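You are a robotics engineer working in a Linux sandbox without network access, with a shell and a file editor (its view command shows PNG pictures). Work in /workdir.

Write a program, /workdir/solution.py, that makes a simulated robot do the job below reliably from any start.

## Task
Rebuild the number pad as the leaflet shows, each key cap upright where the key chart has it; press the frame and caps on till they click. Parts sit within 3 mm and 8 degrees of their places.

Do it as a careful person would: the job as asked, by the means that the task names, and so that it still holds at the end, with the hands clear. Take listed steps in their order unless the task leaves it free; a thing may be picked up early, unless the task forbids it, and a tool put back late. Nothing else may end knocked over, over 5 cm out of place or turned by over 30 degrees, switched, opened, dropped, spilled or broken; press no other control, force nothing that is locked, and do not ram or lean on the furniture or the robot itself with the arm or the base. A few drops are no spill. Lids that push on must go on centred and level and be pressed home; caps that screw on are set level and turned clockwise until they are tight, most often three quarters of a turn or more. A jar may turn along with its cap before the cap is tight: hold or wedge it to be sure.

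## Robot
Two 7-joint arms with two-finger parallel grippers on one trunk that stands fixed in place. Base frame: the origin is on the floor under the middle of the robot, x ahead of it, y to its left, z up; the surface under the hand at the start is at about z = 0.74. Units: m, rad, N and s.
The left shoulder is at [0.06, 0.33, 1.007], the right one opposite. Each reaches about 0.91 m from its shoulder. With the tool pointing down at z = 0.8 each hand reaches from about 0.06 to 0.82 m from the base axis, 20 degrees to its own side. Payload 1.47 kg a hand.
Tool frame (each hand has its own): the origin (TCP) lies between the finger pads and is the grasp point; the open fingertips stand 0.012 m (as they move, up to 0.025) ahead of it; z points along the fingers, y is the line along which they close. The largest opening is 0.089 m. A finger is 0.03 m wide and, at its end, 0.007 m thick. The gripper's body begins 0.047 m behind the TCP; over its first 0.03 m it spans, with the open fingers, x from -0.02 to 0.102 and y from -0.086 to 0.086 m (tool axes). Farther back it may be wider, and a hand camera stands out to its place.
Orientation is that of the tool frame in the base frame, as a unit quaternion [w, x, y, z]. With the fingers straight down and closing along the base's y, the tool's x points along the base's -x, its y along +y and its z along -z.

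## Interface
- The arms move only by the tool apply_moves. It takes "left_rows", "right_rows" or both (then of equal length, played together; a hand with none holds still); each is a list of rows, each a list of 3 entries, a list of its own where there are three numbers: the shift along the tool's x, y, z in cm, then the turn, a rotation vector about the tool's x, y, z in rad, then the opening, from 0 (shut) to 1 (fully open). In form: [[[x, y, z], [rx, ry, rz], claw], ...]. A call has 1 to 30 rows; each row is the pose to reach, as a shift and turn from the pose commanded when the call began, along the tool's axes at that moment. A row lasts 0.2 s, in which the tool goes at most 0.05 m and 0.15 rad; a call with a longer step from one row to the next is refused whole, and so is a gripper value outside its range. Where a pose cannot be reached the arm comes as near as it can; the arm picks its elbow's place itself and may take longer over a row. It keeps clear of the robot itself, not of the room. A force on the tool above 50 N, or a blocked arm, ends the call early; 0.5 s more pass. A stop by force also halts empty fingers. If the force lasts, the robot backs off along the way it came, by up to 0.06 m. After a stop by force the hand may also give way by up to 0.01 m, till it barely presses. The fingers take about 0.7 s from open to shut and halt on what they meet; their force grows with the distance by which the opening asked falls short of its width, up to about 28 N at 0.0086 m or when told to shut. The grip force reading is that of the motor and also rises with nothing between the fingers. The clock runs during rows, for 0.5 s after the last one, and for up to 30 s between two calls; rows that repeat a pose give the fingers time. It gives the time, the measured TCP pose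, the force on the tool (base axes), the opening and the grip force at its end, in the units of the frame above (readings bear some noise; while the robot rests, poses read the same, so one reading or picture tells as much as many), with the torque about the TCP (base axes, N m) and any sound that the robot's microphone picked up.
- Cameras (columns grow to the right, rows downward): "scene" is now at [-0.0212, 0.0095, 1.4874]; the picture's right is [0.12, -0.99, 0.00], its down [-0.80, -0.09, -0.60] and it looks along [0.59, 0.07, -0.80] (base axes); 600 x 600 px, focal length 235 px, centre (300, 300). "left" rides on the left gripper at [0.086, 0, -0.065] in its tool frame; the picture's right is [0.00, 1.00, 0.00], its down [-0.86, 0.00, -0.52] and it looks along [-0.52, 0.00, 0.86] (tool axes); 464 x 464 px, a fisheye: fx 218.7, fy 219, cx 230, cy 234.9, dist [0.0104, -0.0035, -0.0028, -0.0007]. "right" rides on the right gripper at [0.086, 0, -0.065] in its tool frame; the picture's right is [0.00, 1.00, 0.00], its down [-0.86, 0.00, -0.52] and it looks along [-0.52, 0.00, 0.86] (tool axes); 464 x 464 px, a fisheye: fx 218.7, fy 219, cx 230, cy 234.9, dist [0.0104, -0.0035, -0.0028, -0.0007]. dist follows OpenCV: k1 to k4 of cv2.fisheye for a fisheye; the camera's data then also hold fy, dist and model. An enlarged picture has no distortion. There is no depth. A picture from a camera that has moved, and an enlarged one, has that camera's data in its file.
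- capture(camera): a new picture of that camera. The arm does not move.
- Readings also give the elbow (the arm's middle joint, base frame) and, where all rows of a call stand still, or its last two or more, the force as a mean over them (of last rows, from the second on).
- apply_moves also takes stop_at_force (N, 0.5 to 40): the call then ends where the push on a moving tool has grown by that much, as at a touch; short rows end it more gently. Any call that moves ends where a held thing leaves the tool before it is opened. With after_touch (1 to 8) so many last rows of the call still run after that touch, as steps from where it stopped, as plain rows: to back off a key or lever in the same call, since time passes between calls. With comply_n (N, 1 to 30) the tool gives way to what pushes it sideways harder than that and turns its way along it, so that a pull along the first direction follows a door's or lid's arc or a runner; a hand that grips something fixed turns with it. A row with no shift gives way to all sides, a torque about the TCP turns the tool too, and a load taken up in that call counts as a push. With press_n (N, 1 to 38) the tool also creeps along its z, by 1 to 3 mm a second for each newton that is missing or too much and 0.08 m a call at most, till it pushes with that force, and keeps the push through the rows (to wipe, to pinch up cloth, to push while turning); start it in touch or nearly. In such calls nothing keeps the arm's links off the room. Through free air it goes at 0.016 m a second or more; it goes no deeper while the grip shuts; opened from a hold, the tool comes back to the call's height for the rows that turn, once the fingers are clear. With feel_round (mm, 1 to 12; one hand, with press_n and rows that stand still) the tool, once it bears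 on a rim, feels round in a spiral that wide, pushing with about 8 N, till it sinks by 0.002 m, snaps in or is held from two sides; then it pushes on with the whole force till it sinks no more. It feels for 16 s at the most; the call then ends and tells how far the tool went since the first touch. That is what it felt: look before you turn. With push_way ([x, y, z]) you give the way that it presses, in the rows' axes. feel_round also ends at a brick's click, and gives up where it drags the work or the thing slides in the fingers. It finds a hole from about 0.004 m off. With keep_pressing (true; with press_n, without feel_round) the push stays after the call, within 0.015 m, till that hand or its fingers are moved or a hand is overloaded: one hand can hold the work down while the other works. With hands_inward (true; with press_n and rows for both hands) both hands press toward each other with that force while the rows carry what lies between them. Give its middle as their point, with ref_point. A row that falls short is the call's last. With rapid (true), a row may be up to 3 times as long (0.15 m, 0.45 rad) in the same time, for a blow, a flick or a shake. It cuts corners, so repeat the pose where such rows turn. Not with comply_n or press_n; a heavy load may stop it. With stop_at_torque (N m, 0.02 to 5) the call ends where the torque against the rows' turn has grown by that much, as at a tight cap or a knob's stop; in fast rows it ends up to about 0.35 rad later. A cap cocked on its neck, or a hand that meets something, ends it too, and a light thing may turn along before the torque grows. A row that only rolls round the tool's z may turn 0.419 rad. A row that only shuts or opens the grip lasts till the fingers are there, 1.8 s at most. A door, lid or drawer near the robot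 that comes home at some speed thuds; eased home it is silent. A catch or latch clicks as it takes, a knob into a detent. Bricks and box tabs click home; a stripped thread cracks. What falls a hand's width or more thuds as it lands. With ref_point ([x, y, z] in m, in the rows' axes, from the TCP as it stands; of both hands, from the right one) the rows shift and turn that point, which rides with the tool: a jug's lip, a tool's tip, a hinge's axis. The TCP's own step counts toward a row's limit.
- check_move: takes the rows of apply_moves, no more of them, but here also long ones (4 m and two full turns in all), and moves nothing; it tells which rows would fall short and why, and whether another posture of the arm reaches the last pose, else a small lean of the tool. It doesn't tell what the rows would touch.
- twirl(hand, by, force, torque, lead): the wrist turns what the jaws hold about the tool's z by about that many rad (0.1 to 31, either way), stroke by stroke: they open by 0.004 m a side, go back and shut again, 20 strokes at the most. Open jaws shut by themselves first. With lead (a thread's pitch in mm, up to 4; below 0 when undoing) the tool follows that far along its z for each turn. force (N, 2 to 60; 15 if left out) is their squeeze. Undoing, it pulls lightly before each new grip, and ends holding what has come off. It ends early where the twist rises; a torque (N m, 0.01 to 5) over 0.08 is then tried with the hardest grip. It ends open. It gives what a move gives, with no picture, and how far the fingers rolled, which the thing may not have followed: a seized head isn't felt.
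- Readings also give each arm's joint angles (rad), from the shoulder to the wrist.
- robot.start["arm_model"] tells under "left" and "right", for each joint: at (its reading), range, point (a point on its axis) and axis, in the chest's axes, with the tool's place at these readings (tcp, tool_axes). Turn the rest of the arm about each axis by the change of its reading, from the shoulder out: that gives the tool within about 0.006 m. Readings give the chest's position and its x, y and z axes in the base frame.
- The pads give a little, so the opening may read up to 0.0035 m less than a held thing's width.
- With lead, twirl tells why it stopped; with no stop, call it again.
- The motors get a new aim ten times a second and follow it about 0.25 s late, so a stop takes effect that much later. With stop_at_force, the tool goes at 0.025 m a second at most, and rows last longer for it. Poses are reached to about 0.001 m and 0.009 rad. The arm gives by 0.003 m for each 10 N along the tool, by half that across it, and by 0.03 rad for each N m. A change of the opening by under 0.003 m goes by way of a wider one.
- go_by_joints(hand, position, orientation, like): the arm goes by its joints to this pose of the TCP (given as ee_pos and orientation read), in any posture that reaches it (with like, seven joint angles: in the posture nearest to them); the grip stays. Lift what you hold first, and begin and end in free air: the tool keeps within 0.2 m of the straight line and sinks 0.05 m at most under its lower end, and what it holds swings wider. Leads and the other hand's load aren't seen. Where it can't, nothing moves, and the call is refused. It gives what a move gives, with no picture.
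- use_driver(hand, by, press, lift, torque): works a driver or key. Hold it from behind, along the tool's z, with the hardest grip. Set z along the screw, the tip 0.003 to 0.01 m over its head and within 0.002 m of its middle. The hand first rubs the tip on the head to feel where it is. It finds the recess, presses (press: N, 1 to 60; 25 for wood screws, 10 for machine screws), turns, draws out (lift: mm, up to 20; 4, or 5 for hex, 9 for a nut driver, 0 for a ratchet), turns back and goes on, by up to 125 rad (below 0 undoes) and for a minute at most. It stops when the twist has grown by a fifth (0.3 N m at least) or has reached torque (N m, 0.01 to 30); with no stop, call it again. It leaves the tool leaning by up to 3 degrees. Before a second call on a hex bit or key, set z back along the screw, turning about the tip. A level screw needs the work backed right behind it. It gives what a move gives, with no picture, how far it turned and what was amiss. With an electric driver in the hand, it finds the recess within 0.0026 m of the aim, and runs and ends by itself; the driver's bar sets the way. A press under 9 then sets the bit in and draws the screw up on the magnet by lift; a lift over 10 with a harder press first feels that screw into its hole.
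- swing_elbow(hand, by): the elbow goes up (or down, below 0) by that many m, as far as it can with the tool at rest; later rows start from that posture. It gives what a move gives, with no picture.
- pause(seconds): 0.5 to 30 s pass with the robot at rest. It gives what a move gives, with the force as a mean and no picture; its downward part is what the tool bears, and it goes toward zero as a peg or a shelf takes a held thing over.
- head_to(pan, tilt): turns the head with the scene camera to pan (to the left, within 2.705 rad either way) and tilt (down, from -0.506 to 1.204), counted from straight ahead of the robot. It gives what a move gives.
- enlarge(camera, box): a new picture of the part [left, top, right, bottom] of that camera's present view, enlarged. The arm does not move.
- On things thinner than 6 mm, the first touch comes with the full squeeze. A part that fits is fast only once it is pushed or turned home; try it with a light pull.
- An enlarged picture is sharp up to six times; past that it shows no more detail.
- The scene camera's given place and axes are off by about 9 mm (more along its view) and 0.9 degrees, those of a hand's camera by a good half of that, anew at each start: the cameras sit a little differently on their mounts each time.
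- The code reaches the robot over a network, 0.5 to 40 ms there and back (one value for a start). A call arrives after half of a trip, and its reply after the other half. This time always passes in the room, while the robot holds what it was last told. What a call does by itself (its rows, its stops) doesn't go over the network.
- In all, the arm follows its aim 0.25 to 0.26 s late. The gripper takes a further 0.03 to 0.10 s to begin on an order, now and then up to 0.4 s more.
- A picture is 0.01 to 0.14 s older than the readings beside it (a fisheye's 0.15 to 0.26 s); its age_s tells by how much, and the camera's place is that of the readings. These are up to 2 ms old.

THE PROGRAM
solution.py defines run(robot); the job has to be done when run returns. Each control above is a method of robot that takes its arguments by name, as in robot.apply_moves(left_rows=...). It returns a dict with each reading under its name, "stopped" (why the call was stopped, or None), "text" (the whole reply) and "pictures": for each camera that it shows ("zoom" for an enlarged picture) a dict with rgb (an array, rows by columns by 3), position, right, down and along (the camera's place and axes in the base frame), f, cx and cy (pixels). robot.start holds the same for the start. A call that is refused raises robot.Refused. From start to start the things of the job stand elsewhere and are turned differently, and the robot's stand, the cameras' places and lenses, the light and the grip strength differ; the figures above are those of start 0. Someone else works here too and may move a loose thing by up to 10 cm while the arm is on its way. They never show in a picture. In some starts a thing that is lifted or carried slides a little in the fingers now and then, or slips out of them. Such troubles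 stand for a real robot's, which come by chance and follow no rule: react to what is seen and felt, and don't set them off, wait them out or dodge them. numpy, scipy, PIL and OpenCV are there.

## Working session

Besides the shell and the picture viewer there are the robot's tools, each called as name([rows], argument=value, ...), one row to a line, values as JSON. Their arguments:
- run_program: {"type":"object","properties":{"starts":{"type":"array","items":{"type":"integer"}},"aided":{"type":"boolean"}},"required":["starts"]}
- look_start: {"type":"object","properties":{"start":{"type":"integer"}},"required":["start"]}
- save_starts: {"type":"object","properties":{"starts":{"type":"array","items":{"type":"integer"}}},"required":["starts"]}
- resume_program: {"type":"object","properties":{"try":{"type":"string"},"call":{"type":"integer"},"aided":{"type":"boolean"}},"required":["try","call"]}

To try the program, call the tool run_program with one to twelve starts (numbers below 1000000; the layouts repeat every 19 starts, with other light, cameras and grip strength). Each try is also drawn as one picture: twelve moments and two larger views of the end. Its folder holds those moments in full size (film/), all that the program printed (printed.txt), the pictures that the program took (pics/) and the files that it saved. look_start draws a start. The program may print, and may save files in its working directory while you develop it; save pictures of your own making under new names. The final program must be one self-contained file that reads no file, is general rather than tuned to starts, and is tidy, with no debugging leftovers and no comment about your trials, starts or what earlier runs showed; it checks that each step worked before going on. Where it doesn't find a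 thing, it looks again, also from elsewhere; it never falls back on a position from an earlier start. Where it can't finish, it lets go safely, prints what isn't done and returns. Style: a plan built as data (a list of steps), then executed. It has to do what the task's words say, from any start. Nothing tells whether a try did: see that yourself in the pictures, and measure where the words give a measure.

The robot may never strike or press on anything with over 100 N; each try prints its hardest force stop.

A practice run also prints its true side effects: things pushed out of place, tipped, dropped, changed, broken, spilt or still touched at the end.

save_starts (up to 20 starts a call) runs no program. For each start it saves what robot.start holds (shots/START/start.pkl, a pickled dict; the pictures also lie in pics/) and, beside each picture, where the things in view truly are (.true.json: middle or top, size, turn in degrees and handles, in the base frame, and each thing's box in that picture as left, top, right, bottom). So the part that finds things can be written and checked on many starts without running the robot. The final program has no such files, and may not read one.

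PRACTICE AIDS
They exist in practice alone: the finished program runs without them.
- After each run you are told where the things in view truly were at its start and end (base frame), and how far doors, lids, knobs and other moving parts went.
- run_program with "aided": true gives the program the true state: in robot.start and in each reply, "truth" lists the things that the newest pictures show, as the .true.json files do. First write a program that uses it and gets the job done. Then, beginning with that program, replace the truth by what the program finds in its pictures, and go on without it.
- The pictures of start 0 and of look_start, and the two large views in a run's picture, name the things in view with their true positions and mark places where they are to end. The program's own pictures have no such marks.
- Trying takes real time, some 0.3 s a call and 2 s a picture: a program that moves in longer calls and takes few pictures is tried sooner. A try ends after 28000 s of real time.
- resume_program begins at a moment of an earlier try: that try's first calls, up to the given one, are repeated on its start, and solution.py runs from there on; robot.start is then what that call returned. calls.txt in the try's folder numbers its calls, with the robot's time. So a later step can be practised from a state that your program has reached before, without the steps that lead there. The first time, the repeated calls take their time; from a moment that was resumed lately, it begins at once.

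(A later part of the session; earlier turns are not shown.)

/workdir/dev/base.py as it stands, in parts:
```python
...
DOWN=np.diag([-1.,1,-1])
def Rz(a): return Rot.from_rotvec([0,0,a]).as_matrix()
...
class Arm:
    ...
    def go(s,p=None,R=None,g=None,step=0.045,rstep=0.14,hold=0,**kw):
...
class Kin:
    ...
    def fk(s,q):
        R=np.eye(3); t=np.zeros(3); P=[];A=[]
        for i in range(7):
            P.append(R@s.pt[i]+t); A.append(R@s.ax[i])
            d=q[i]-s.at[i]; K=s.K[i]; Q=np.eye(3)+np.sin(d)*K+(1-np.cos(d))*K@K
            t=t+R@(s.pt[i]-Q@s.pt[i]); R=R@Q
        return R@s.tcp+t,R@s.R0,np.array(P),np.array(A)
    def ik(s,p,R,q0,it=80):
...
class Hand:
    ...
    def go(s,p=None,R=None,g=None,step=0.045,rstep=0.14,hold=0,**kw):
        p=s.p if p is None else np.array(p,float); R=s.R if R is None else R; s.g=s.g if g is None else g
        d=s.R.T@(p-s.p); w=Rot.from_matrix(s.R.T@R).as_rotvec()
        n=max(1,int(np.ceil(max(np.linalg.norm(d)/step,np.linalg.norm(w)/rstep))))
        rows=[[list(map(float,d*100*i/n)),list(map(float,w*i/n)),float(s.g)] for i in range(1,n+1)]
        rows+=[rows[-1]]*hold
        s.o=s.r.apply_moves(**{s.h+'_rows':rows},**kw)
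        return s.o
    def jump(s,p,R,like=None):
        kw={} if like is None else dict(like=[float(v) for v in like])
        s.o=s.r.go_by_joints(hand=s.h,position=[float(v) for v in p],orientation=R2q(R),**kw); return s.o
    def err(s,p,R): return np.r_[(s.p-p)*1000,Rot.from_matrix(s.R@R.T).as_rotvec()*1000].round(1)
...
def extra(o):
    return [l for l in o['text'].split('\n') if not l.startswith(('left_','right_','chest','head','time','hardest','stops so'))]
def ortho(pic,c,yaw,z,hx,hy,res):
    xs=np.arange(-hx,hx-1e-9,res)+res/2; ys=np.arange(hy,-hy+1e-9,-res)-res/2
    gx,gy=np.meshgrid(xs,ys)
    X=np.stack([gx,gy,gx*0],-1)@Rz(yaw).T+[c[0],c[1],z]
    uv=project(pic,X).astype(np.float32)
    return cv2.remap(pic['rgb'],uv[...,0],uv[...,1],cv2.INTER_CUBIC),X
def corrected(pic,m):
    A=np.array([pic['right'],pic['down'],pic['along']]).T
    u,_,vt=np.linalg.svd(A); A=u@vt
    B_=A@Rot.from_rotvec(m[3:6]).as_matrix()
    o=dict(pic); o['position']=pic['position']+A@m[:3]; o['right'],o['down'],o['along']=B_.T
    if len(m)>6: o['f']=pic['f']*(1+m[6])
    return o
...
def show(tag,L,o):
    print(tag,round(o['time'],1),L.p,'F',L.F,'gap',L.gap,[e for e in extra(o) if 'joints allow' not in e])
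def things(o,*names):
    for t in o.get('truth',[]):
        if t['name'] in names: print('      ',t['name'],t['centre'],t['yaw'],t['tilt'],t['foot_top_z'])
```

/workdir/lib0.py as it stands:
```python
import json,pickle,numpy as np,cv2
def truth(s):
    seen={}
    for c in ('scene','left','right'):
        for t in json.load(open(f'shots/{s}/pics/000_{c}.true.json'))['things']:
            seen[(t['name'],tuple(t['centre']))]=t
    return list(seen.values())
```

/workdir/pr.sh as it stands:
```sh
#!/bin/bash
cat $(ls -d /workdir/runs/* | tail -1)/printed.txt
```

View /workdir/pics/a.png

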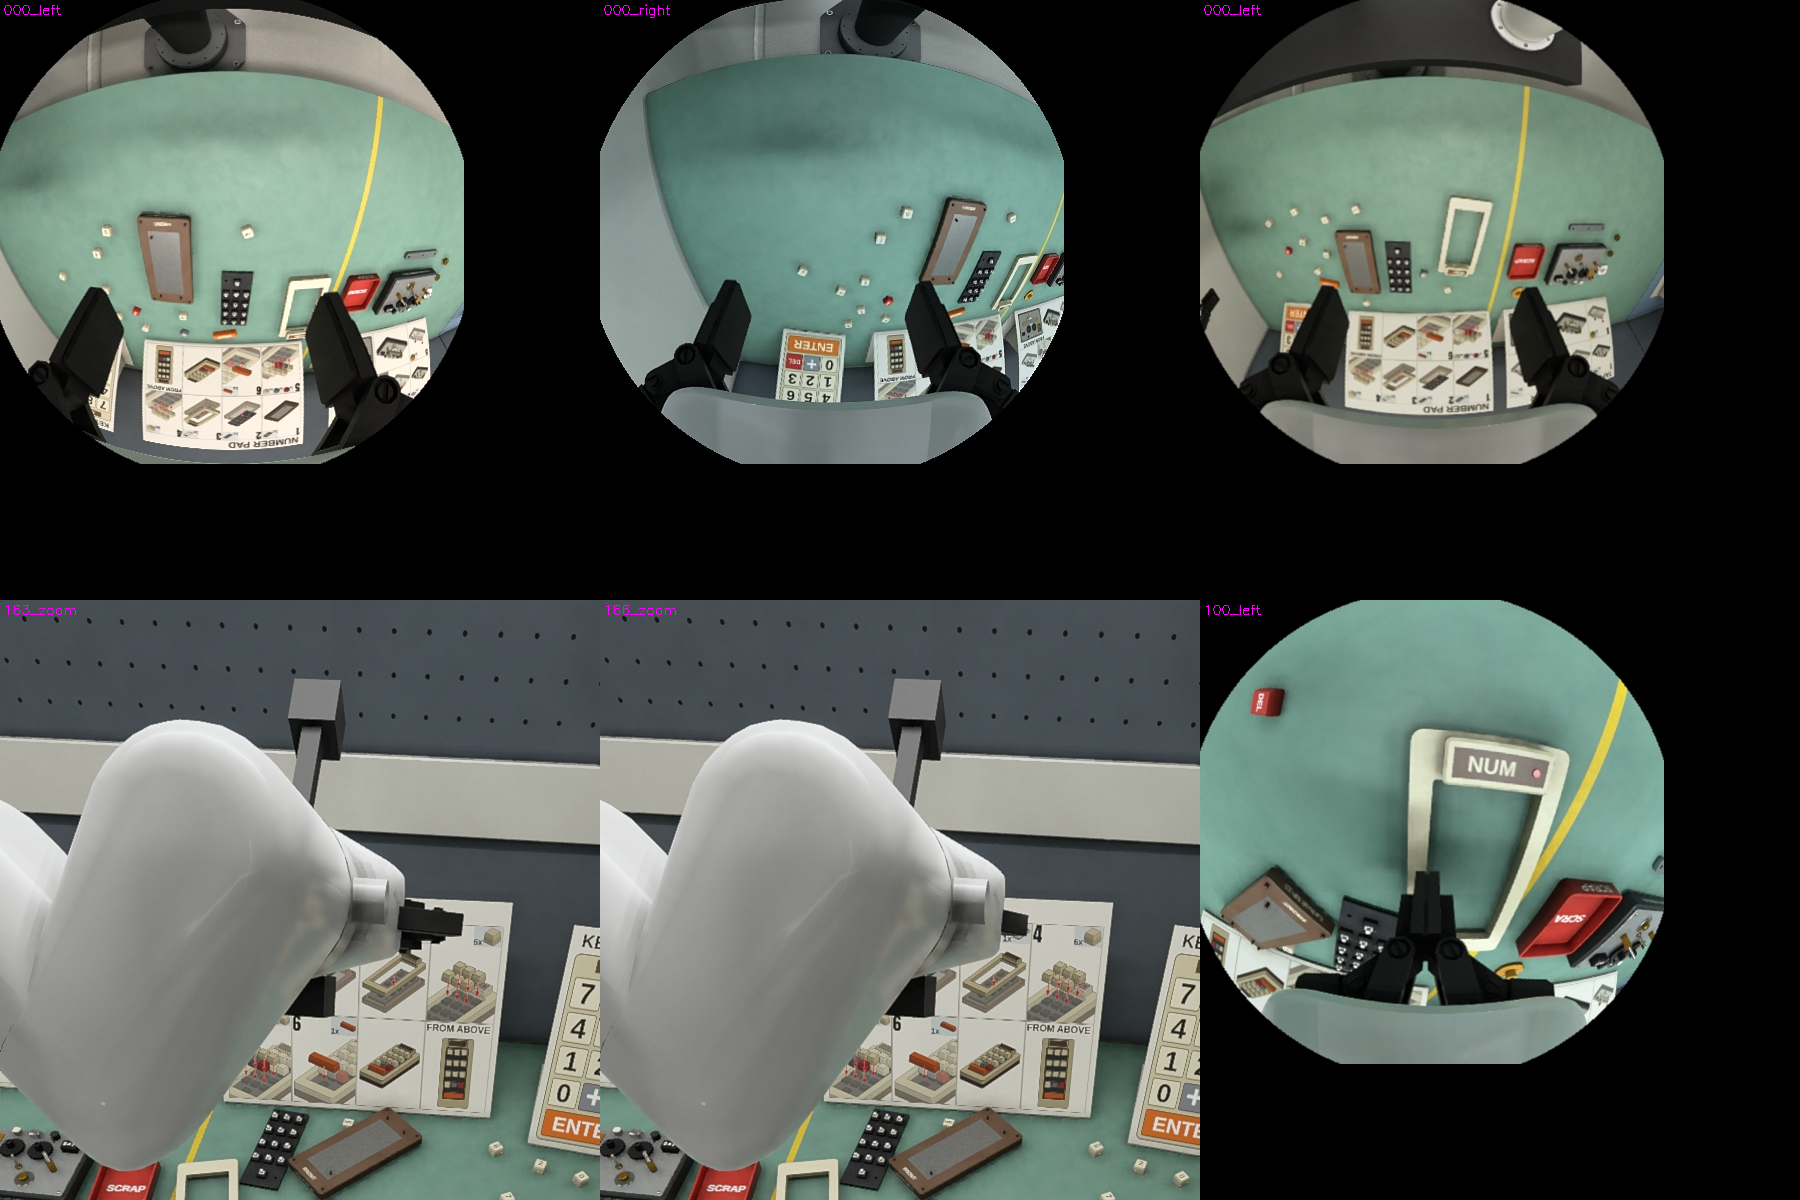

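```bash
cd /workdir; python3 - <<'E'
exec(open('dev/base.py').read())
D=pickle.load(open('runs/007_start0/cal.pkl','rb'))
m=np.array([1.553,-2.948,-0.708,-1.315,-5.495,-22.27])*1e-3
T=0.7413
cy=np.radians(-100.4); case=np.array([.6119,.0526,T])+Rz(cy)@[0,.0021,0]
rows=[]
for name,c,yaw,z in (('case',case,cy,0.0177),('board',[.6305,.184],np.radians(-92.5),0.011),('frame',[.5488,.3041],np.radians(105.53),0.0128)):
    ims=[ortho(corrected(d,m),c,yaw,T+z,0.052,0.104,0.0004)[0][...,::-1] for d in D if d['name']==name][:6]
    rows.append(np.hstack(ims))
cv2.imwrite('pics/a.png',np.vstack(rows))
E
ls runs/009_start0 runs/009_start0/pics runs/008_start0
```

```text
runs/008_start0:
calls.txt
film
film.png
pics
printed.txt
solution.py

runs/009_start0:
calls.txt
film
film.png
pics
printed.txt
solution.py

runs/009_start0/pics:
058_zoom.json
058_zoom.png
069_zoom.json
069_zoom.png
074_zoom.json
074_zoom.png
090_zoom.json
090_zoom.png
094_zoom.json
094_zoom.png
107_zoom.json
107_zoom.png
116_zoom.json
116_zoom.png
118_zoom.json
118_zoom.png
121_zoom.json
121_zoom.png
140_zoom.json
140_zoom.png
```

View /workdir/pics/a.png

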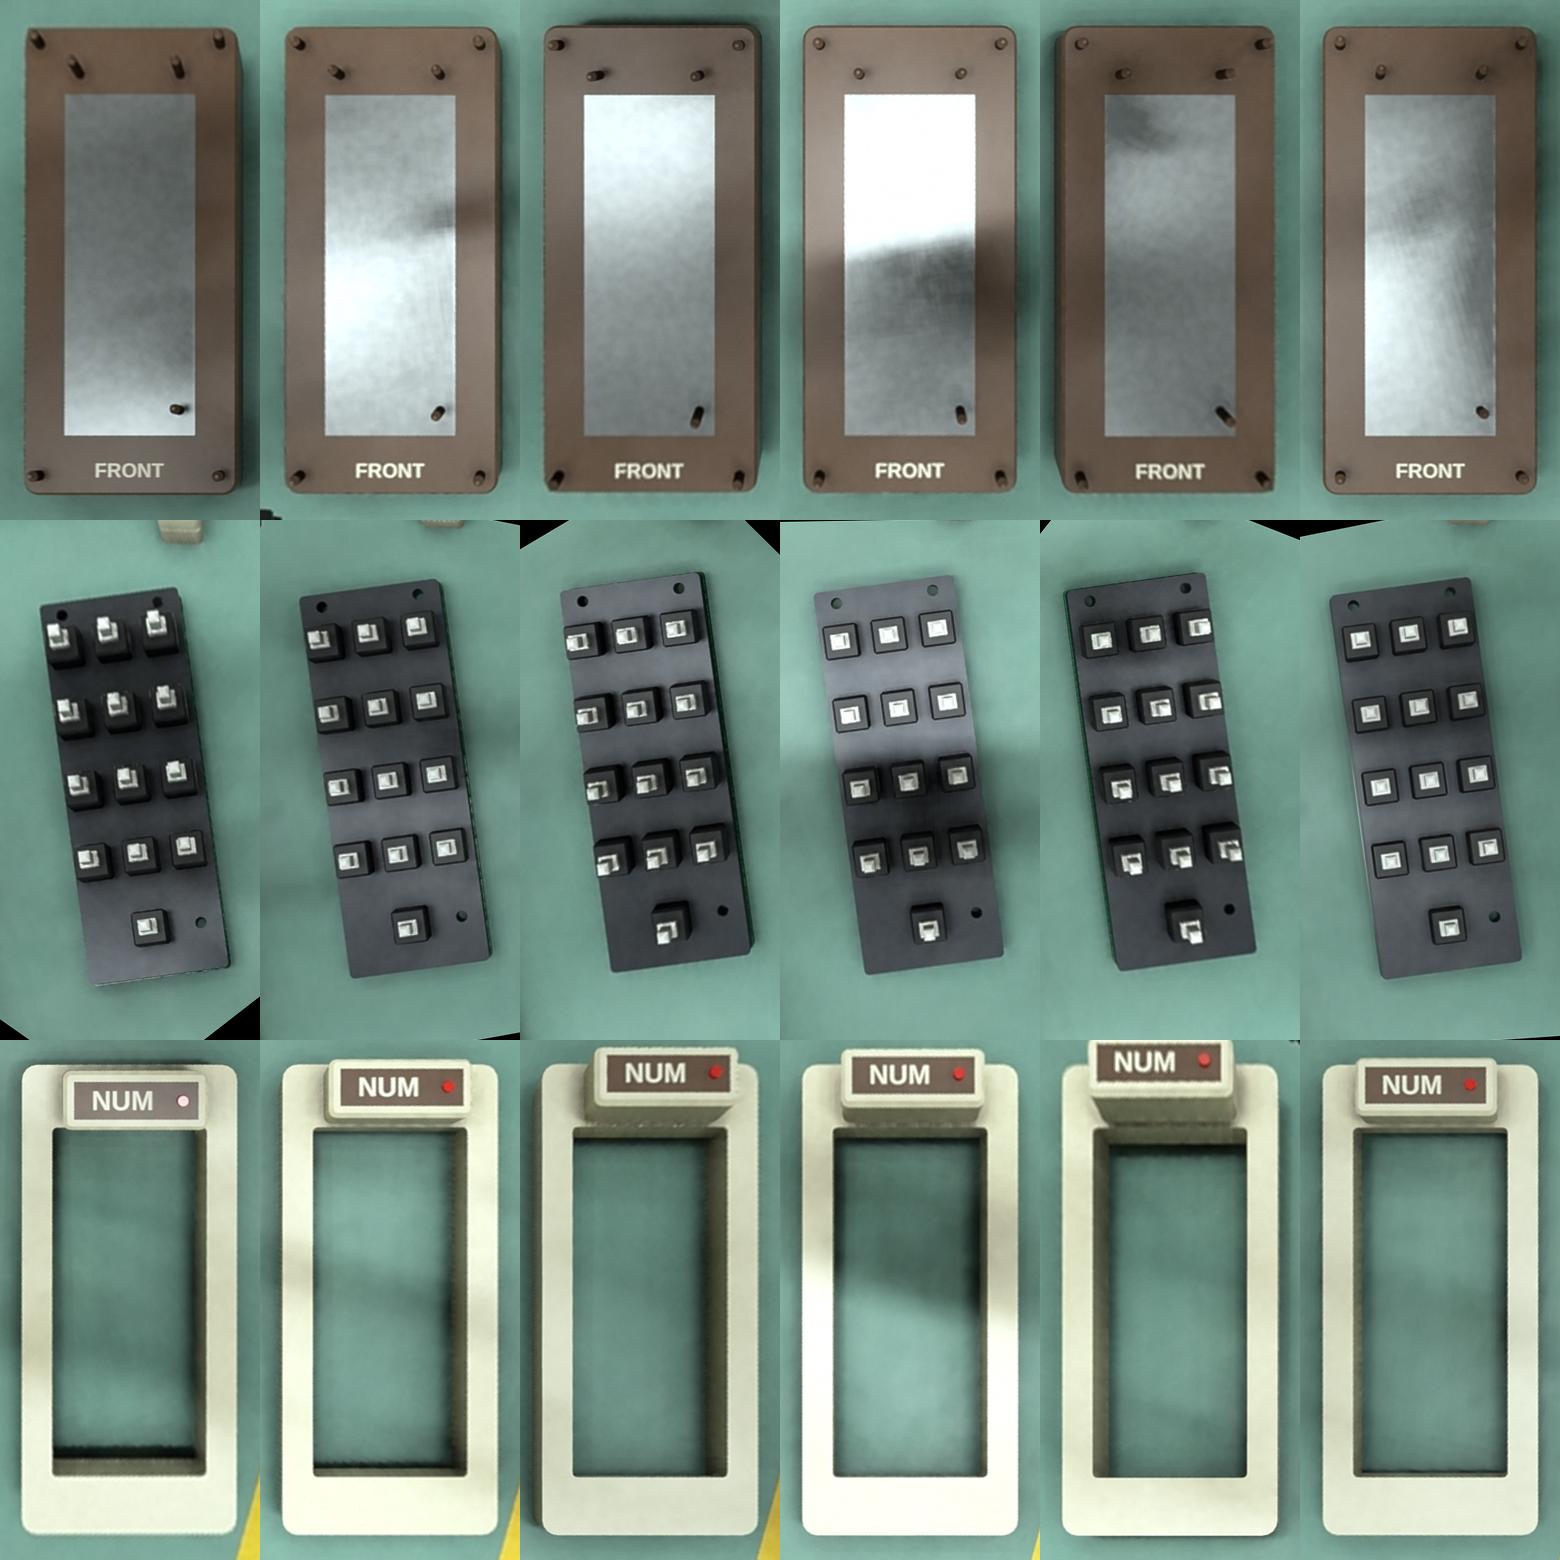

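```bash
cd /workdir; cat dev/base.py > solution.py; cat >> solution.py <<'E'
def yaw_of(R): return np.arctan2(-R[1,0],-R[0,0])
def sweep(H,p,dyaw,tag=''):
    p0,R0=H.p,H.R; y0=yaw_of(R0); p=np.array(p,float)
    n=int(np.ceil(max(np.linalg.norm(p-p0)/0.048,abs(dyaw)/0.145,1)))
    for a in range(0,n,20):
        b=min(n,a+20); H.go(p0+(p-p0)*b/n,Rz(y0+dyaw*b/n)@DOWN,step=0.049,rstep=0.149)
    S=np.array([0.06,0.33 if H.h=='left' else -0.33]); az=np.arctan2(*(H.p[:2]-S)[::-1]); e=np.array(H.o[H.h+'_elbow'])
    lat=np.cross([np.cos(az),np.sin(az),0],np.r_[e[:2]-S,0])[2]
    print(H.h,round(H.o['time'],1),H.p,'yaw-az',round(float((yaw_of(H.R)-az+np.pi)%(2*np.pi)-np.pi),2),H.q,'elbow',e,'lat',round(lat,3),H.err(p,Rz(y0+dyaw)@DOWN),H.F,extra(H.o))
def run(robot):
    L=Hand(robot,'left'); Q=Hand(robot,'right')
    R=Rz(0.5)@DOWN; p=np.array([0.3,-0.28,1.05])
    Q.jump(p,R,Q.k.ik(p,R,[-1,-0.8,0.75,2.17,0.5,1.6,2.7]))
    sweep(Q,Q.p,0)
    for p,d in (((0.44,0.14,0.9),0),((0.6,0.3,0.85),0),((0.6,0.3,0.85),2.5),((0.45,-0.15,0.85),0),((0.45,-0.15,0.85),2.2),((0.62,0.05,0.85),-3),((0.38,0.1,0.85),2),((0.62,0.05,0.85),-2),((0.38,0.1,0.85),2),((0.62,0.05,0.85),-2),((0.62,0.05,0.85),-2),((0.62,0.05,0.85),-0.5),((0.62,0.05,0.85),2.5)): sweep(L,p,d)
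    # staircase
    p0=L.p; R=L.R; out=[]
    for ax in (0,1):
        for k,s in enumerate([1]*5+[-1]*8+[1]*3):
            d=np.zeros(3); d[ax]=0.0004*s
            L.o=robot.apply_moves(left_rows=[[list(map(float,R.T@d*100)),[0,0,0],1.0]]); print(ax,s,((L.p-p0)*1000).round(1))
    T=0.7406; d=np.array([-0.0003,-0.0006,0]); up=np.array([0,0,1.])
    cy=np.radians(-100.4); case=np.array([.6119,.0526,T])+Rz(cy)@[0,.0021,0]+d
    fy=np.radians(105.53); fr=np.array([.5488,.3041,T])+d
    G=Rz(np.pi/2)@DOWN
    for name,c,yaw,dst in (('keypad case',case,cy+np.pi,[-0.04,0.01,0]),('top frame',fr,fy,[0,0,0])):
        R=Rz(yaw)@G; z=0.012+0.004
        sweep(L,c+up*0.1,(yaw_of(R)-yaw_of(L.R)+np.pi)%(2*np.pi)-np.pi)
        for e in (0.0016,-0.0016,0.0008,-0.0008,0):
            p=c+R[:,1]*e
            L.go(p+up*(z+0.03),R,g=1); L.go(p+up*(z+0.022),R,step=0.004); o=L.go(p+up*z,R,step=0.002,stop_at_force=3); show(f'down {e}',L,o); print('   ',R.T@(L.p-c-up*z)*1000)
        o=L.go(g=0,hold=2); show('grip',L,o)
        o=L.go(c+up*0.06,R,step=0.01); o=L.o=robot.pause(seconds=1); show('lift',L,o)
        o=robot.capture(camera='left'); things(o,name)
        c=c+dst
        L.go(c+up*0.06,R,step=0.01); o=L.go(c+up*(z-0.003),R,step=0.002,stop_at_force=4); show('set',L,o)
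        o=L.go(g=1,hold=3); o=L.go(c+up*0.1,R,step=0.01); show('up',L,o)
        o=robot.capture(camera='left'); things(o,name)
    sweep(L,(0.32,0.33,1.05),0)
    for p,d in (((0.45,-0.15,0.9),-0.5),((0.65,-0.1,0.85),-1.5),((0.5,0.1,0.85),-2),((0.42,-0.15,0.85),2),((0.62,0.05,0.85),-3),((0.5,-0.22,0.85),3),((0.62,0.05,0.85),-3),((0.5,-0.22,0.85),3),((0.3,-0.28,1.05),0)): sweep(Q,p,d)
E
```

```text
(no output)
```

run_program(starts=[0], aided=true)

```text
start 0: the program ran to its end; ended at 185 s after 112 calls; force stops 0; side effects: none; picture: runs/011_start0/film.png
truly, at the start (base frame, m): keypad case middle [0.614, 0.051, 0.753], turned -101.0 degrees; switch board middle [0.631, 0.184, 0.746], turned -85.0 degrees; top frame middle [0.549, 0.303, 0.752], turned 105.0 degrees; key cap middle [0.631, -0.082, 0.746], turned -151.0 degrees; key cap middle [0.376, 0.048, 0.746], turned -123.0 degrees; key cap middle [0.729, -0.062, 0.746], turned 35.0 degrees; key cap middle [0.441, -0.023, 0.746], turned 64.0 degrees; key cap middle [0.581, -0.043, 0.746], turned -78.0 degrees; key cap middle [0.746, 0.159, 0.746], turned 175.0 degrees; key cap middle [0.448, -0.167, 0.746], turned 141.0 degrees; key cap middle [0.701, -0.127, 0.746], turned -107.0 degrees; key cap middle [0.519, -0.158, 0.746], turned 81.0 degrees; key cap middle [0.684, -0.185, 0.746], turned 37.0 degrees; key cap middle [0.444, 0.059, 0.746], turned -155.0 degrees; key cap middle [0.467, 0.178, 0.746], turned -4.0 degrees; key cap middle [0.584, -0.123, 0.746], turned 78.0 degrees
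truly, at the end (base frame, m): keypad case middle [0.574, 0.061, 0.753], turned -100.0 degrees; switch board middle [0.631, 0.184, 0.746], turned -85.0 degrees; top frame middle [0.55, 0.304, 0.752], turned 105.0 degrees; key cap middle [0.631, -0.082, 0.746], turned -151.0 degrees; key cap middle [0.376, 0.048, 0.746], turned -123.0 degrees; key cap middle [0.441, -0.023, 0.746], turned 64.0 degrees; key cap middle [0.581, -0.043, 0.746], turned -78.0 degrees; key cap middle [0.746, 0.159, 0.746], turned 175.0 degrees; key cap middle [0.448, -0.167, 0.746], turned 141.0 degrees; key cap middle [0.519, -0.158, 0.746], turned 81.0 degrees; key cap middle [0.444, 0.059, 0.746], turned -155.0 degrees; key cap middle [0.467, 0.178, 0.746], turned -4.0 degrees; key cap middle [0.584, -0.123, 0.746], turned 78.0 degrees; scrap tray middle [0.586, 0.448, 0.75], turned -90.0 degrees; gear bridge middle [0.488, 0.61, 0.745], turned -88.0 degrees
 of reach, approached as far as the arm can: row 3 (row 3: joint 7 at its end (1 is at the shoulder); short by 0.006 m and 0.052 rad)', "right joints allow a turn about the tool's z of: [0.0, -6.283]"]
right 160.7 [ 0.4991 -0.1374  0.888 ] yaw-az -0.78 [-1.588 -1.67   1.182  2.007  1.496  1.963  3.058] elbow [ 0.1123 -0.0373  0.9973] lat 0.247 [  -0.9 -237.4   38.    -2.2   -0.9 2000. ] [-0.2 -0.8  0. ] ['right hand out of reach, approached as far as the arm can: row 1 (row 1: joint 7 at its end (1 is at the shoulder); short by 0.017 m and 0.14 rad)', "right joints allow a turn about the tool's z of: [0.0, -6.109]"]
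right 164.0 [ 0.4202 -0.15    0.8505] yaw-az 1.17 [-1.286 -1.66   1.283  2.325  1.44   1.841  1.035] elbow [ 0.0253 -0.0361  0.9933] lat 0.278 [ 0.2  0.   0.5  1.5 -1.4 -2.8] [ 0.2 -0.6  0.3] ["right joints allow a turn about the tool's z of: [1.92, -4.189]"]
right 167.8 [ 0.5344 -0.0343  0.8503] yaw-az -0.65 [-1.604 -1.606  1.316  1.721  1.569  1.829  3.056] elbow [ 0.1211 -0.0399  1.01  ] lat 0.214 [ -85.6  -84.3    0.3    3.     0.3 1275. ] [ 0.  -0.5 -0.4] ['right hand out of reach, approached as far as the arm can: row 1 (row 1: joint 7 at its end (1 is at the shoulder); short by 0.014 m and 0.14 rad)', "right joints allow a turn about the tool's z of: [0.0, -6.109]"]
right 173.1 [ 0.4998 -0.2197  0.8499] yaw-az 2.66 [-1.616 -1.58   1.328  2.145  1.445  1.778 -0.393] elbow [ 0.1247 -0.041   1.0154] lat 0.265 [-0.2  0.3 -0.1  0.   0.  -4.9] [ 0.1 -0.6 -0.7] ["right joints allow a turn about the tool's z of: [3.316, -2.618]"]
right 178.3 [0.6096 0.0297 0.8508] yaw-az -0.45 [-1.899 -1.522  1.372  1.189  1.606  1.777  3.061] elbow [ 0.2013 -0.0718  1.029 ] lat 0.139 [-10.4 -20.3   0.8   4.2   3.8 229. ] [-0.1  0.7  0.8] ['right hand out of reach, approached as far as the arm can: row 1 (row 1: joint 7 at its end (1 is at the shoulder); short by 0.011 m and 0.122 rad)', "right joints allow a turn about the tool's z of: [0.0, -6.109]"]
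right 183.5 [ 0.4998 -0.2205  0.8506] yaw-az 2.89 [-1.62  -1.567  1.333  2.143  1.438  1.772 -0.628] elbow [ 0.1237 -0.0418  1.0213] lat 0.264 [-0.2 -0.5  0.6  2.   4.   3.5] [-0.4 -0.6  0.5] ["right joints allow a turn about the tool's z of: [3.665, -2.443]"]
right 185.2 [ 0.303  -0.2765  1.0483] yaw-az 2.92 [-1.377 -1.463  0.649  2.36   0.756  2.065 -0.862] elbow [ 0.0384 -0.0426  1.0801] lat 0.285 [ 3.   3.5 -1.7 -6.  -6.  -2. ] [0.  0.9 0.1] ["right joints allow a turn about the tool's z of: [3.142, -5.061]"]
```

```bash
cd /workdir; ./pr.sh | cut -c1-420
```

```text
right 7.2 [ 0.2999 -0.2805  1.0501] yaw-az 0.3 [-0.691 -1.014  0.524  2.431  0.436  1.653  2.281] elbow [-0.0962 -0.1678  1.1982] lat 0.19 [ 0.2  0.   0.  -1.5  5.8 -0. ] [ 0.   0.1 -0.3] ["right joints allow a turn about the tool's z of: [1.92, -6.283]"]
left 8.3 [0.4417 0.1395 0.9003] yaw-az 0.46 [ 1.189 -0.073 -0.719  2.307 -0.063  0.894 -2.63 ] elbow [0.0978 0.3274 1.3008] lat 0.015 [ 1.7 -0.5  0.3  2.   2.   0. ] [ 0.5  0.3 -0.2] ["left joints allow a turn about the tool's z of: [0.349, -5.585]"]
left 10.6 [0.5986 0.2987 0.848 ] yaw-az 0.06 [-0.017  0.368  0.084  1.92  -0.04   0.853 -3.056] elbow [0.215  0.3336 1.2607] lat 0.013 [-1.4 -1.3 -2.   0.   0.  -0. ] [-0.1  0.   0.7] ["left joints allow a turn about the tool's z of: [0.0, -6.283]"]
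left 15.3 [0.5996 0.302  0.8521] yaw-az 2.55 [ 0.281  0.374 -0.25   1.915  0.124  0.866 -0.677] elbow [0.2161 0.3004 1.2614] lat -0.021 [-0.4  2.   2.1 -5.1 -2.5 -1.3] [ 0.7 -0.4  0.6] ["left joints allow a turn about the tool's z of: [2.618, -4.189]"]
left 18.6 [ 0.4503 -0.1489  0.8509] yaw-az -2.9 [ 0.937  0.616 -0.065  1.522  0.038  1.009  0.223] elbow [0.189  0.1591 1.2142] lat -0.008 [ 0.3  1.1  0.9  5.7 -1.9 -0. ] [ 1.  -0.6  0.3] ["left joints allow a turn about the tool's z of: [3.665, -3.142]"]
left 22.8 [ 0.4497 -0.1515  0.8476] yaw-az -0.69 [ 1.216  0.665 -0.428  1.515  0.311  1.026  2.264] elbow [0.1565 0.1343 1.206 ] lat -0.048 [-0.3 -1.5 -2.4 -4.2  1.4 -0.5] [-0.3  0.1 -0.7] ["left joints allow a turn about the tool's z of: [5.934, -1.047]"]
left 28.2 [0.6198 0.0482 0.8506] yaw-az 2.16 [ 0.456  0.648  0.016  1.471 -0.014  1.026 -0.97 ] elbow [0.2567 0.2322 1.2067] lat 0.001 [-0.2 -1.8  0.6  2.8  0.2 -3. ] [-0.3 -0.6 -0.8] ["left joints allow a turn about the tool's z of: [2.269, -4.363]"]
left 31.5 [0.379  0.1014 0.8496] yaw-az -1.96 [ 0.756 -0.07  -0.134  2.491 -0.017  0.717  1.192] elbow [0.0861 0.3139 1.3029] lat 0.002 [-1.   1.4 -0.4  0.5 -1.9  3.2] [-0.9  0.4 -0.3] ["left joints allow a turn about the tool's z of: [4.189, -1.745]"]
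left 34.8 [0.6213 0.0499 0.8492] yaw-az 2.16 [ 0.449  0.653  0.021  1.464 -0.014  1.03  -0.972] elbow [0.2561 0.2314 1.2077] lat -0.001 [ 1.3 -0.1 -0.8  2.6  3.  -0.4] [-0.2 -0.3 -0.5] ["left joints allow a turn about the tool's z of: [2.269, -4.363]"]
left 38.1 [0.3796 0.1006 0.8503] yaw-az -1.97 [ 0.75  -0.072 -0.129  2.492 -0.012  0.714  1.185] elbow [0.0858 0.3136 1.301 ] lat 0.002 [-0.4  0.6  0.3 -2.7 -4.9 -3.5] [ 0.2 -0.6  0.7] ["left joints allow a turn about the tool's z of: [4.189, -1.745]"]
left 41.4 [0.6191 0.0497 0.8477] yaw-az 2.16 [ 0.456  0.649  0.012  1.473 -0.009  1.026 -0.979] elbow [0.2562 0.2323 1.2101] lat 0.001 [-0.9 -0.3 -2.3  2.5  5.8 -2.2] [0.2 0.2 0.5] ["left joints allow a turn about the tool's z of: [2.269, -4.363]"]
left 44.7 [0.621  0.0506 0.8498] yaw-az 0.16 [ 0.187  0.674  0.368  1.478 -0.267  1.033 -2.831] elbow [0.2757 0.2701 1.204 ] lat 0.043 [ 1.   0.6 -0.2 -0.9 -5.9  2.3] [-0.5  0.3  0.8] ["left joints allow a turn about the tool's z of: [0.349, -6.283]"]
left 46.8 [0.6203 0.0491 0.8496] yaw-az -0.34 [-0.197  0.923  0.998  1.421 -0.791  1.234 -3.063] elbow [0.3165 0.3339 1.1613] lat 0.118 [ 0.3 -0.9 -0.4  2.4  5.5 -0.3] [-0.5  0.1  0.2] ["left joints allow a turn about the tool's z of: [0.0, -6.283]"]
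left 50.9 [0.6194 0.0506 0.8498] yaw-az 2.17 [ 0.038  0.728  0.579  1.464 -0.424  1.08  -0.737] elbow [0.2855 0.2922 1.199 ] lat 0.067 [-0.6  0.6 -0.2 -0.2  2.8  8. ] [ 0.4 -0.2 -0.2] ["left joints allow a turn about the tool's z of: [2.618, -4.189]"]
0 1 [ 0.  -0.3  0.2]
0 1 [ 0.  -0.3  0.2]
0 1 [ 1.5 -1.   0.8]
0 1 [ 1.5 -0.9  0.6]
0 1 [ 1.5 -0.9  0.7]
0 -1 [ 1.5 -0.9  0.7]
0 -1 [ 1.5 -0.9  0.7]
0 -1 [ 0.9 -0.5  0.6]
0 -1 [ 0.8 -0.6  0.4]
0 -1 [ 0.8 -0.6  0.4]
0 -1 [-0.5  0.4  0.1]
0 -1 [-0.4  0.4  0.2]
0 -1 [-0.4  0.4  0.2]
0 1 [-0.4  0.4  0.2]
0 1 [0.7 0.5 1.7]
0 1 [0.6 0.5 1.5]
1 1 [0.5 0.5 0.3]
1 1 [0.3 1.7 0.2]
1 1 [0.4 1.6 0.3]
1 1 [0.3 1.6 0.2]
1 1 [0.3 1.6 0.2]
1 -1 [0.4 1.7 1.3]
1 -1 [0.5 1.7 1.1]
1 -1 [0.4 0.6 1. ]
1 -1 [0.3 0.7 1. ]
1 -1 [0.4 0.7 1. ]
1 -1 [0.3 0.7 1. ]
1 -1 [ 0.4 -0.6  1.2]
1 -1 [ 0.9 -1.4  1. ]
1 1 [ 0.7 -0.4  0.8]
1 1 [ 0.7 -0.5  1.1]
1 1 [ 0.7 -0.5  1. ]
left 76.8 [0.6137 0.0519 0.841 ] yaw-az -2.86 [ 0.185  0.663  0.363  1.522 -0.262  1.004  0.442] elbow [0.2716 0.2706 1.2057] lat 0.042 [ 0.   0.3  0.4 -0.2 -2.   1.3] [ 0.  -0.3  0.2] ["left joints allow a turn about the tool's z of: [3.84, -3.142]"]
down 0.0016 80.6 [0.6136 0.0496 0.7696] F [-0.1  0.   0.8] gap 0.0884 ["stopped in row 6 (left hand): the force on the tool changed by as much as was asked; the commanded pose now lies on the row's line, as far along as the tool got"]
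    [  0.3004   1.9995 -13.    ]
down -0.0016 84.3 [0.6133 0.0531 0.7683] F [-0.2  0.  -0.3] gap 0.0884 ["stopped in row 7 (left hand): the force on the tool changed by as much as was asked; the commanded pose now lies on the row's line, as far along as the tool got"]
    [ -0.6265  -1.3888 -11.7   ]
down 0.0008 88.9 [0.6141 0.0509 0.7572] F [ 0.4 -0.5 -0.1] gap 0.0884 []
    [ 0.5575  0.6306 -0.6   ]
down -0.0008 94.9 [0.6146 0.053  0.7559] F [-0.6 -0.6  0.6] gap 0.0884 []
    [ 0.6702 -1.5251  0.7   ]
down 0 99.8 [0.6139 0.0524 0.7572] F [0.3 0.  0.2] gap 0.0884 []
    [ 0.09   -0.8086 -0.6   ]
grip 101.1 [0.6138 0.052  0.7576] F [-2.5 -2.2 -0.4] gap 0.086 []
lift 104.2 [0.6138 0.0517 0.7997] F [ 0.2  0.  -8.1] gap 0.086 []
       keypad case [0.614, 0.052, 0.795] -100.0 0 [0.782, 0.808]
set 111.2 [0.5736 0.061  0.7575] F [ 0.4  0.2 -7.2] gap 0.086 ["stopped in row 24 (left hand): the force on the tool changed by as much as was asked; the commanded pose now lies on the row's line, as far along as the tool got"]
up 114.8 [0.5736 0.0619 0.8417] F [-0.5  0.  -0.6] gap 0.0889 []
       keypad case [0.574, 0.061, 0.753] -100.0 0 [0.74, 0.766]
left 117.1 [0.5467 0.3025 0.8386] yaw-az -2.81 [-0.115  0.239  0.178  2.143 -0.063  0.764  0.377] elbow [0.1817 0.3333 1.2803] lat 0.01 [-1.8 -1.  -2.   1.7  2.3  1.7] [-0.1  0.7 -0.1] ["left joints allow a turn about the tool's z of: [4.014, -2.793]"]
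down 0.0016 122.3 [0.5495 0.3016 0.7646] F [-0.1  0.3  0. ] gap 0.0889 ["stopped in row 10 (left hand): the force on the tool changed by as much as was asked; the commanded pose now lies on the row's line, as far along as the tool got"]
    [ 0.4548  2.0984 -8.    ]
down -0.0016 126.7 [0.549  0.3057 0.7648] F [-0.1 -0.4  1. ] gap 0.0889 ["stopped in row 10 (left hand): the force on the tool changed by as much as was asked; the commanded pose now lies on the row's line, as far along as the tool got"]
    [ 1.0708 -1.9858 -8.2   ]
down 0.0008 131.4 [0.5482 0.3021 0.7563] F [ 0.5  0.4 -0.8] gap 0.0889 []
    [-0.6639  1.2686  0.3   ]
down -0.0008 136.3 [0.5496 0.3039 0.756 ] F [-0.1 -0.2 -0.6] gap 0.0889 []
    [ 1.1669 -0.0909  0.6   ]
down 0 140.8 [0.5475 0.3032 0.7567] F [-0.9 -0.4  0.1] gap 0.0889 []
    [-1.0438  0.0213 -0.1   ]
grip 142.2 [0.5474 0.3032 0.7568] F [-1.   0.1  0.7] gap 0.0858 []
lift 145.2 [0.5493 0.3042 0.8004] F [-0.4 -0.6 -0.7] gap 0.0858 []
       top frame [0.551, 0.305, 0.796] 106.0 0 [0.783, 0.809]
set 151.4 [0.5491 0.3034 0.7571] F [ 0.  -0.1  0.9] gap 0.0858 ["stopped in row 24 (left hand): the force on the tool changed by as much as was asked; the commanded pose now lies on the row's line, as far along as the tool got"]
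up 155.0 [0.5488 0.3039 0.8403] F [-0.2  0.4  0.8] gap 0.0888 []
       top frame [0.55, 0.304, 0.752] 105.0 0 [0.74, 0.765]
left 157.0 [0.3179 0.3296 1.0493] yaw-az -2.87 [-0.103 -0.777  0.068  2.445  0.051  1.47   0.215] elbow [-0.1073  0.3081  1.253 ] lat -0.022 [-2.1 -0.4 -0.7 -3.7 -2.5  2. ] [0.6 1.1 0.2] ["left joints allow a turn about the tool's z of: [5.061, -4.363]"]
right 158.7 [ 0.4502 -0.1502  0.9008] yaw-az -0.43 [-1.187 -0.766  1.424  2.232  0.827  1.204  2.948] elbow [ 0.0342 -0.1304  1.2234] lat 0.192 [ 0.2 -0.2  0.8  2.   6.  -3.1] [ 0.7 -0.9  0.2] ["right joints allow a turn about the tool's z of: [0.175, -6.283]"]
right 160.0 [ 0.4994 -0.1379  0.888 ] yaw-az -0.78 [-1.557 -1.587  1.232  2.009  1.436  1.88   3.063] elbow [ 0.1068 -0.0389  1.0213] lat 0.248 [-150.6  -37.9   38.    -4.4   -1.7 1135.8] [-0.5  0.2  0. ] ['right hand out of reach, approached as far as the arm can: row 3 (row 3: joint 7 at its end (1 is at the shoulder); short by 0.006 m and 0.052 rad)', "right joints allow a turn about the tool's z of: [0.0, -6.283]
right 160.7 [ 0.4991 -0.1374  0.888 ] yaw-az -0.78 [-1.588 -1.67   1.182  2.007  1.496  1.963  3.058] elbow [ 0.1123 -0.0373  0.9973] lat 0.247 [  -0.9 -237.4   38.    -2.2   -0.9 2000. ] [-0.2 -0.8  0. ] ['right hand out of reach, approached as far as the arm can: row 1 (row 1: joint 7 at its end (1 is at the shoulder); short by 0.017 m and 0.14 rad)', "right joints allow a turn about the tool's z of: [0.0, -6.109]"
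right 164.0 [ 0.4202 -0.15    0.8505] yaw-az 1.17 [-1.286 -1.66   1.283  2.325  1.44   1.841  1.035] elbow [ 0.0253 -0.0361  0.9933] lat 0.278 [ 0.2  0.   0.5  1.5 -1.4 -2.8] [ 0.2 -0.6  0.3] ["right joints allow a turn about the tool's z of: [1.92, -4.189]"]
right 167.8 [ 0.5344 -0.0343  0.8503] yaw-az -0.65 [-1.604 -1.606  1.316  1.721  1.569  1.829  3.056] elbow [ 0.1211 -0.0399  1.01  ] lat 0.214 [ -85.6  -84.3    0.3    3.     0.3 1275. ] [ 0.  -0.5 -0.4] ['right hand out of reach, approached as far as the arm can: row 1 (row 1: joint 7 at its end (1 is at the shoulder); short by 0.014 m and 0.14 rad)', "right joints allow a turn about the tool's z of: [0.0, -6.109]"
right 173.1 [ 0.4998 -0.2197  0.8499] yaw-az 2.66 [-1.616 -1.58   1.328  2.145  1.445  1.778 -0.393] elbow [ 0.1247 -0.041   1.0154] lat 0.265 [-0.2  0.3 -0.1  0.   0.  -4.9] [ 0.1 -0.6 -0.7] ["right joints allow a turn about the tool's z of: [3.316, -2.618]"]
right 178.3 [0.6096 0.0297 0.8508] yaw-az -0.45 [-1.899 -1.522  1.372  1.189  1.606  1.777  3.061] elbow [ 0.2013 -0.0718  1.029 ] lat 0.139 [-10.4 -20.3   0.8   4.2   3.8 229. ] [-0.1  0.7  0.8] ['right hand out of reach, approached as far as the arm can: row 1 (row 1: joint 7 at its end (1 is at the shoulder); short by 0.011 m and 0.122 rad)', "right joints allow a turn about the tool's z of: [0.0, -6.109]"]
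right 183.5 [ 0.4998 -0.2205  0.8506] yaw-az 2.89 [-1.62  -1.567  1.333  2.143  1.438  1.772 -0.628] elbow [ 0.1237 -0.0418  1.0213] lat 0.264 [-0.2 -0.5  0.6  2.   4.   3.5] [-0.4 -0.6  0.5] ["right joints allow a turn about the tool's z of: [3.665, -2.443]"]
right 185.2 [ 0.303  -0.2765  1.0483] yaw-az 2.92 [-1.377 -1.463  0.649  2.36   0.756  2.065 -0.862] elbow [ 0.0384 -0.0426  1.0801] lat 0.285 [ 3.   3.5 -1.7 -6.  -6.  -2. ] [0.  0.9 0.1] ["right joints allow a turn about the tool's z of: [3.142, -5.061]"]
```

```bash
cd /workdir; python3 - <<'E'
exec(open('dev/base.py').read())
from lib0 import truth
S=pickle.load(open('shots/0/start.pkl','rb'))
print({tuple(t['foot_top_z'])[0] for s in range(19) for t in truth(s) if 'foot_top_z' in t and t['name'] in('key cap','keypad case')})
for s in (4,5,7,11): print(pickle.load(open(f'shots/{s}/start.pkl','rb'))['pictures']['scene']['position'])
print(sorted({t['name'] for s in range(19) for t in truth(s)}))
for h,sg in (('left',1),('right',-1)):
    k=Kin(S,h); print(h,k.ax[6],k.R0[:,2],k.pt[1],np.linalg.norm(k.pt[5]-k.tcp))
    p=np.array([0.33,0.28*sg,1.15]); R=Rz(np.pi)@DOWN
    for j1 in np.arange(-0.8,0.9,0.2):
        q=k.ik(p,R,[j1,-0.7,-j1*.7,2.2,0,1.7,0])
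        t,Q,P,A=k.fk(q); az=np.arctan2(p[1]-.33*sg,p[0]-.06); e=P[3]
        print(q.round(2),e,round(np.cross([np.cos(az),np.sin(az),0],e-[.06,.33*sg,0])[2],3))
for t in truth(0):
    if t['name']!='key cap': print(t)
E
```

```text
{0.74}
[0.399  0.2195 1.6997]
[0.3798 0.2834 1.717 ]
[0.3427 0.2957 1.7235]
[0.2128 0.3566 2.0568]
['key cap', 'keypad case', 'switch board', 'top frame']
left [-0.0001  0.0002  1.    ] [ 0.0001 -0.0002 -1.    ] [0.0601 0.3299 1.007 ] 0.2582431799680293
[-0.61 -0.75  0.44  2.05  0.3   1.78 -0.21] [-0.0621  0.2184  1.2544] -0.132
[-0.46 -0.71  0.37  2.06  0.24  1.75 -0.14] [-0.0684  0.2445  1.2615] -0.107
[-0.31 -0.67  0.29  2.06  0.18  1.73 -0.05] [-0.0723  0.2722  1.2672] -0.081
[-0.14 -0.65  0.19  2.07  0.12  1.72  0.03] [-0.0735  0.3002  1.2713] -0.054
[ 0.02 -0.64  0.1   2.07  0.06  1.71  0.11] [-0.0721  0.3279  1.2737] -0.026
[ 0.19 -0.63 -0.    2.07 -0.    1.7   0.19] [-0.0683  0.3547  1.2744] 0.001
[ 0.35 -0.64 -0.1   2.07 -0.06  1.71  0.26] [-0.0623  0.3804  1.2736] 0.027
[ 0.51 -0.65 -0.19  2.07 -0.12  1.71  0.34] [-0.0544  0.4046  1.2714] 0.052
[ 0.65 -0.67 -0.27  2.06 -0.17  1.73  0.4 ] [-0.0451  0.4266  1.2681] 0.076
right [ 0.0001  0.0001 -1.    ] [ 0.0001  0.0001 -1.    ] [ 0.0601 -0.3301  1.007 ] 0.2582474782064678
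[-0.61 -0.75  0.44  2.05  0.3   1.78 -0.21] [-0.0621 -0.2186  1.2545] 0.132
[-0.46 -0.71  0.37  2.06  0.24  1.75 -0.13] [-0.0684 -0.2447  1.2615] 0.107
[-0.31 -0.67  0.29  2.06  0.18  1.73 -0.05] [-0.0723 -0.2724  1.2673] 0.081
[-0.14 -0.65  0.19  2.07  0.12  1.72  0.03] [-0.0735 -0.3004  1.2713] 0.053
[ 0.02 -0.64  0.1   2.07  0.06  1.71  0.11] [-0.0721 -0.3281  1.2737] 0.026
[ 0.19 -0.63 -0.    2.07 -0.    1.7   0.19] [-0.0682 -0.3549  1.2744] -0.001
[ 0.35 -0.64 -0.1   2.07 -0.06  1.71  0.26] [-0.0622 -0.3807  1.2736] -0.028
[ 0.51 -0.65 -0.19  2.07 -0.12  1.71  0.34] [-0.0543 -0.4048  1.2715] -0.053
[ 0.65 -0.67 -0.27  2.06 -0.17  1.73  0.41] [-0.045  -0.4268  1.2682] -0.076
{'name': 'keypad case', 'centre': [0.614, 0.051, 0.753], 'size': [0.086, 0.188, 0.026], 'yaw': -101.0, 'tilt': 0, 'foot_top_z': [0.74, 0.766], 'box': [322, 207, 381, 281]}
{'name': 'switch board', 'centre': [0.631, 0.184, 0.746], 'size': [0.059, 0.16, 0.011], 'yaw': -85.0, 'tilt': 0, 'foot_top_z': [0.74, 0.751], 'box': [371, 221, 403, 275]}
{'name': 'top frame', 'centre': [0.549, 0.303, 0.752], 'size': [0.086, 0.188, 0.025], 'yaw': 105.0, 'tilt': 0, 'foot_top_z': [0.74, 0.765], 'box': [406, 185, 443, 256]}
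```

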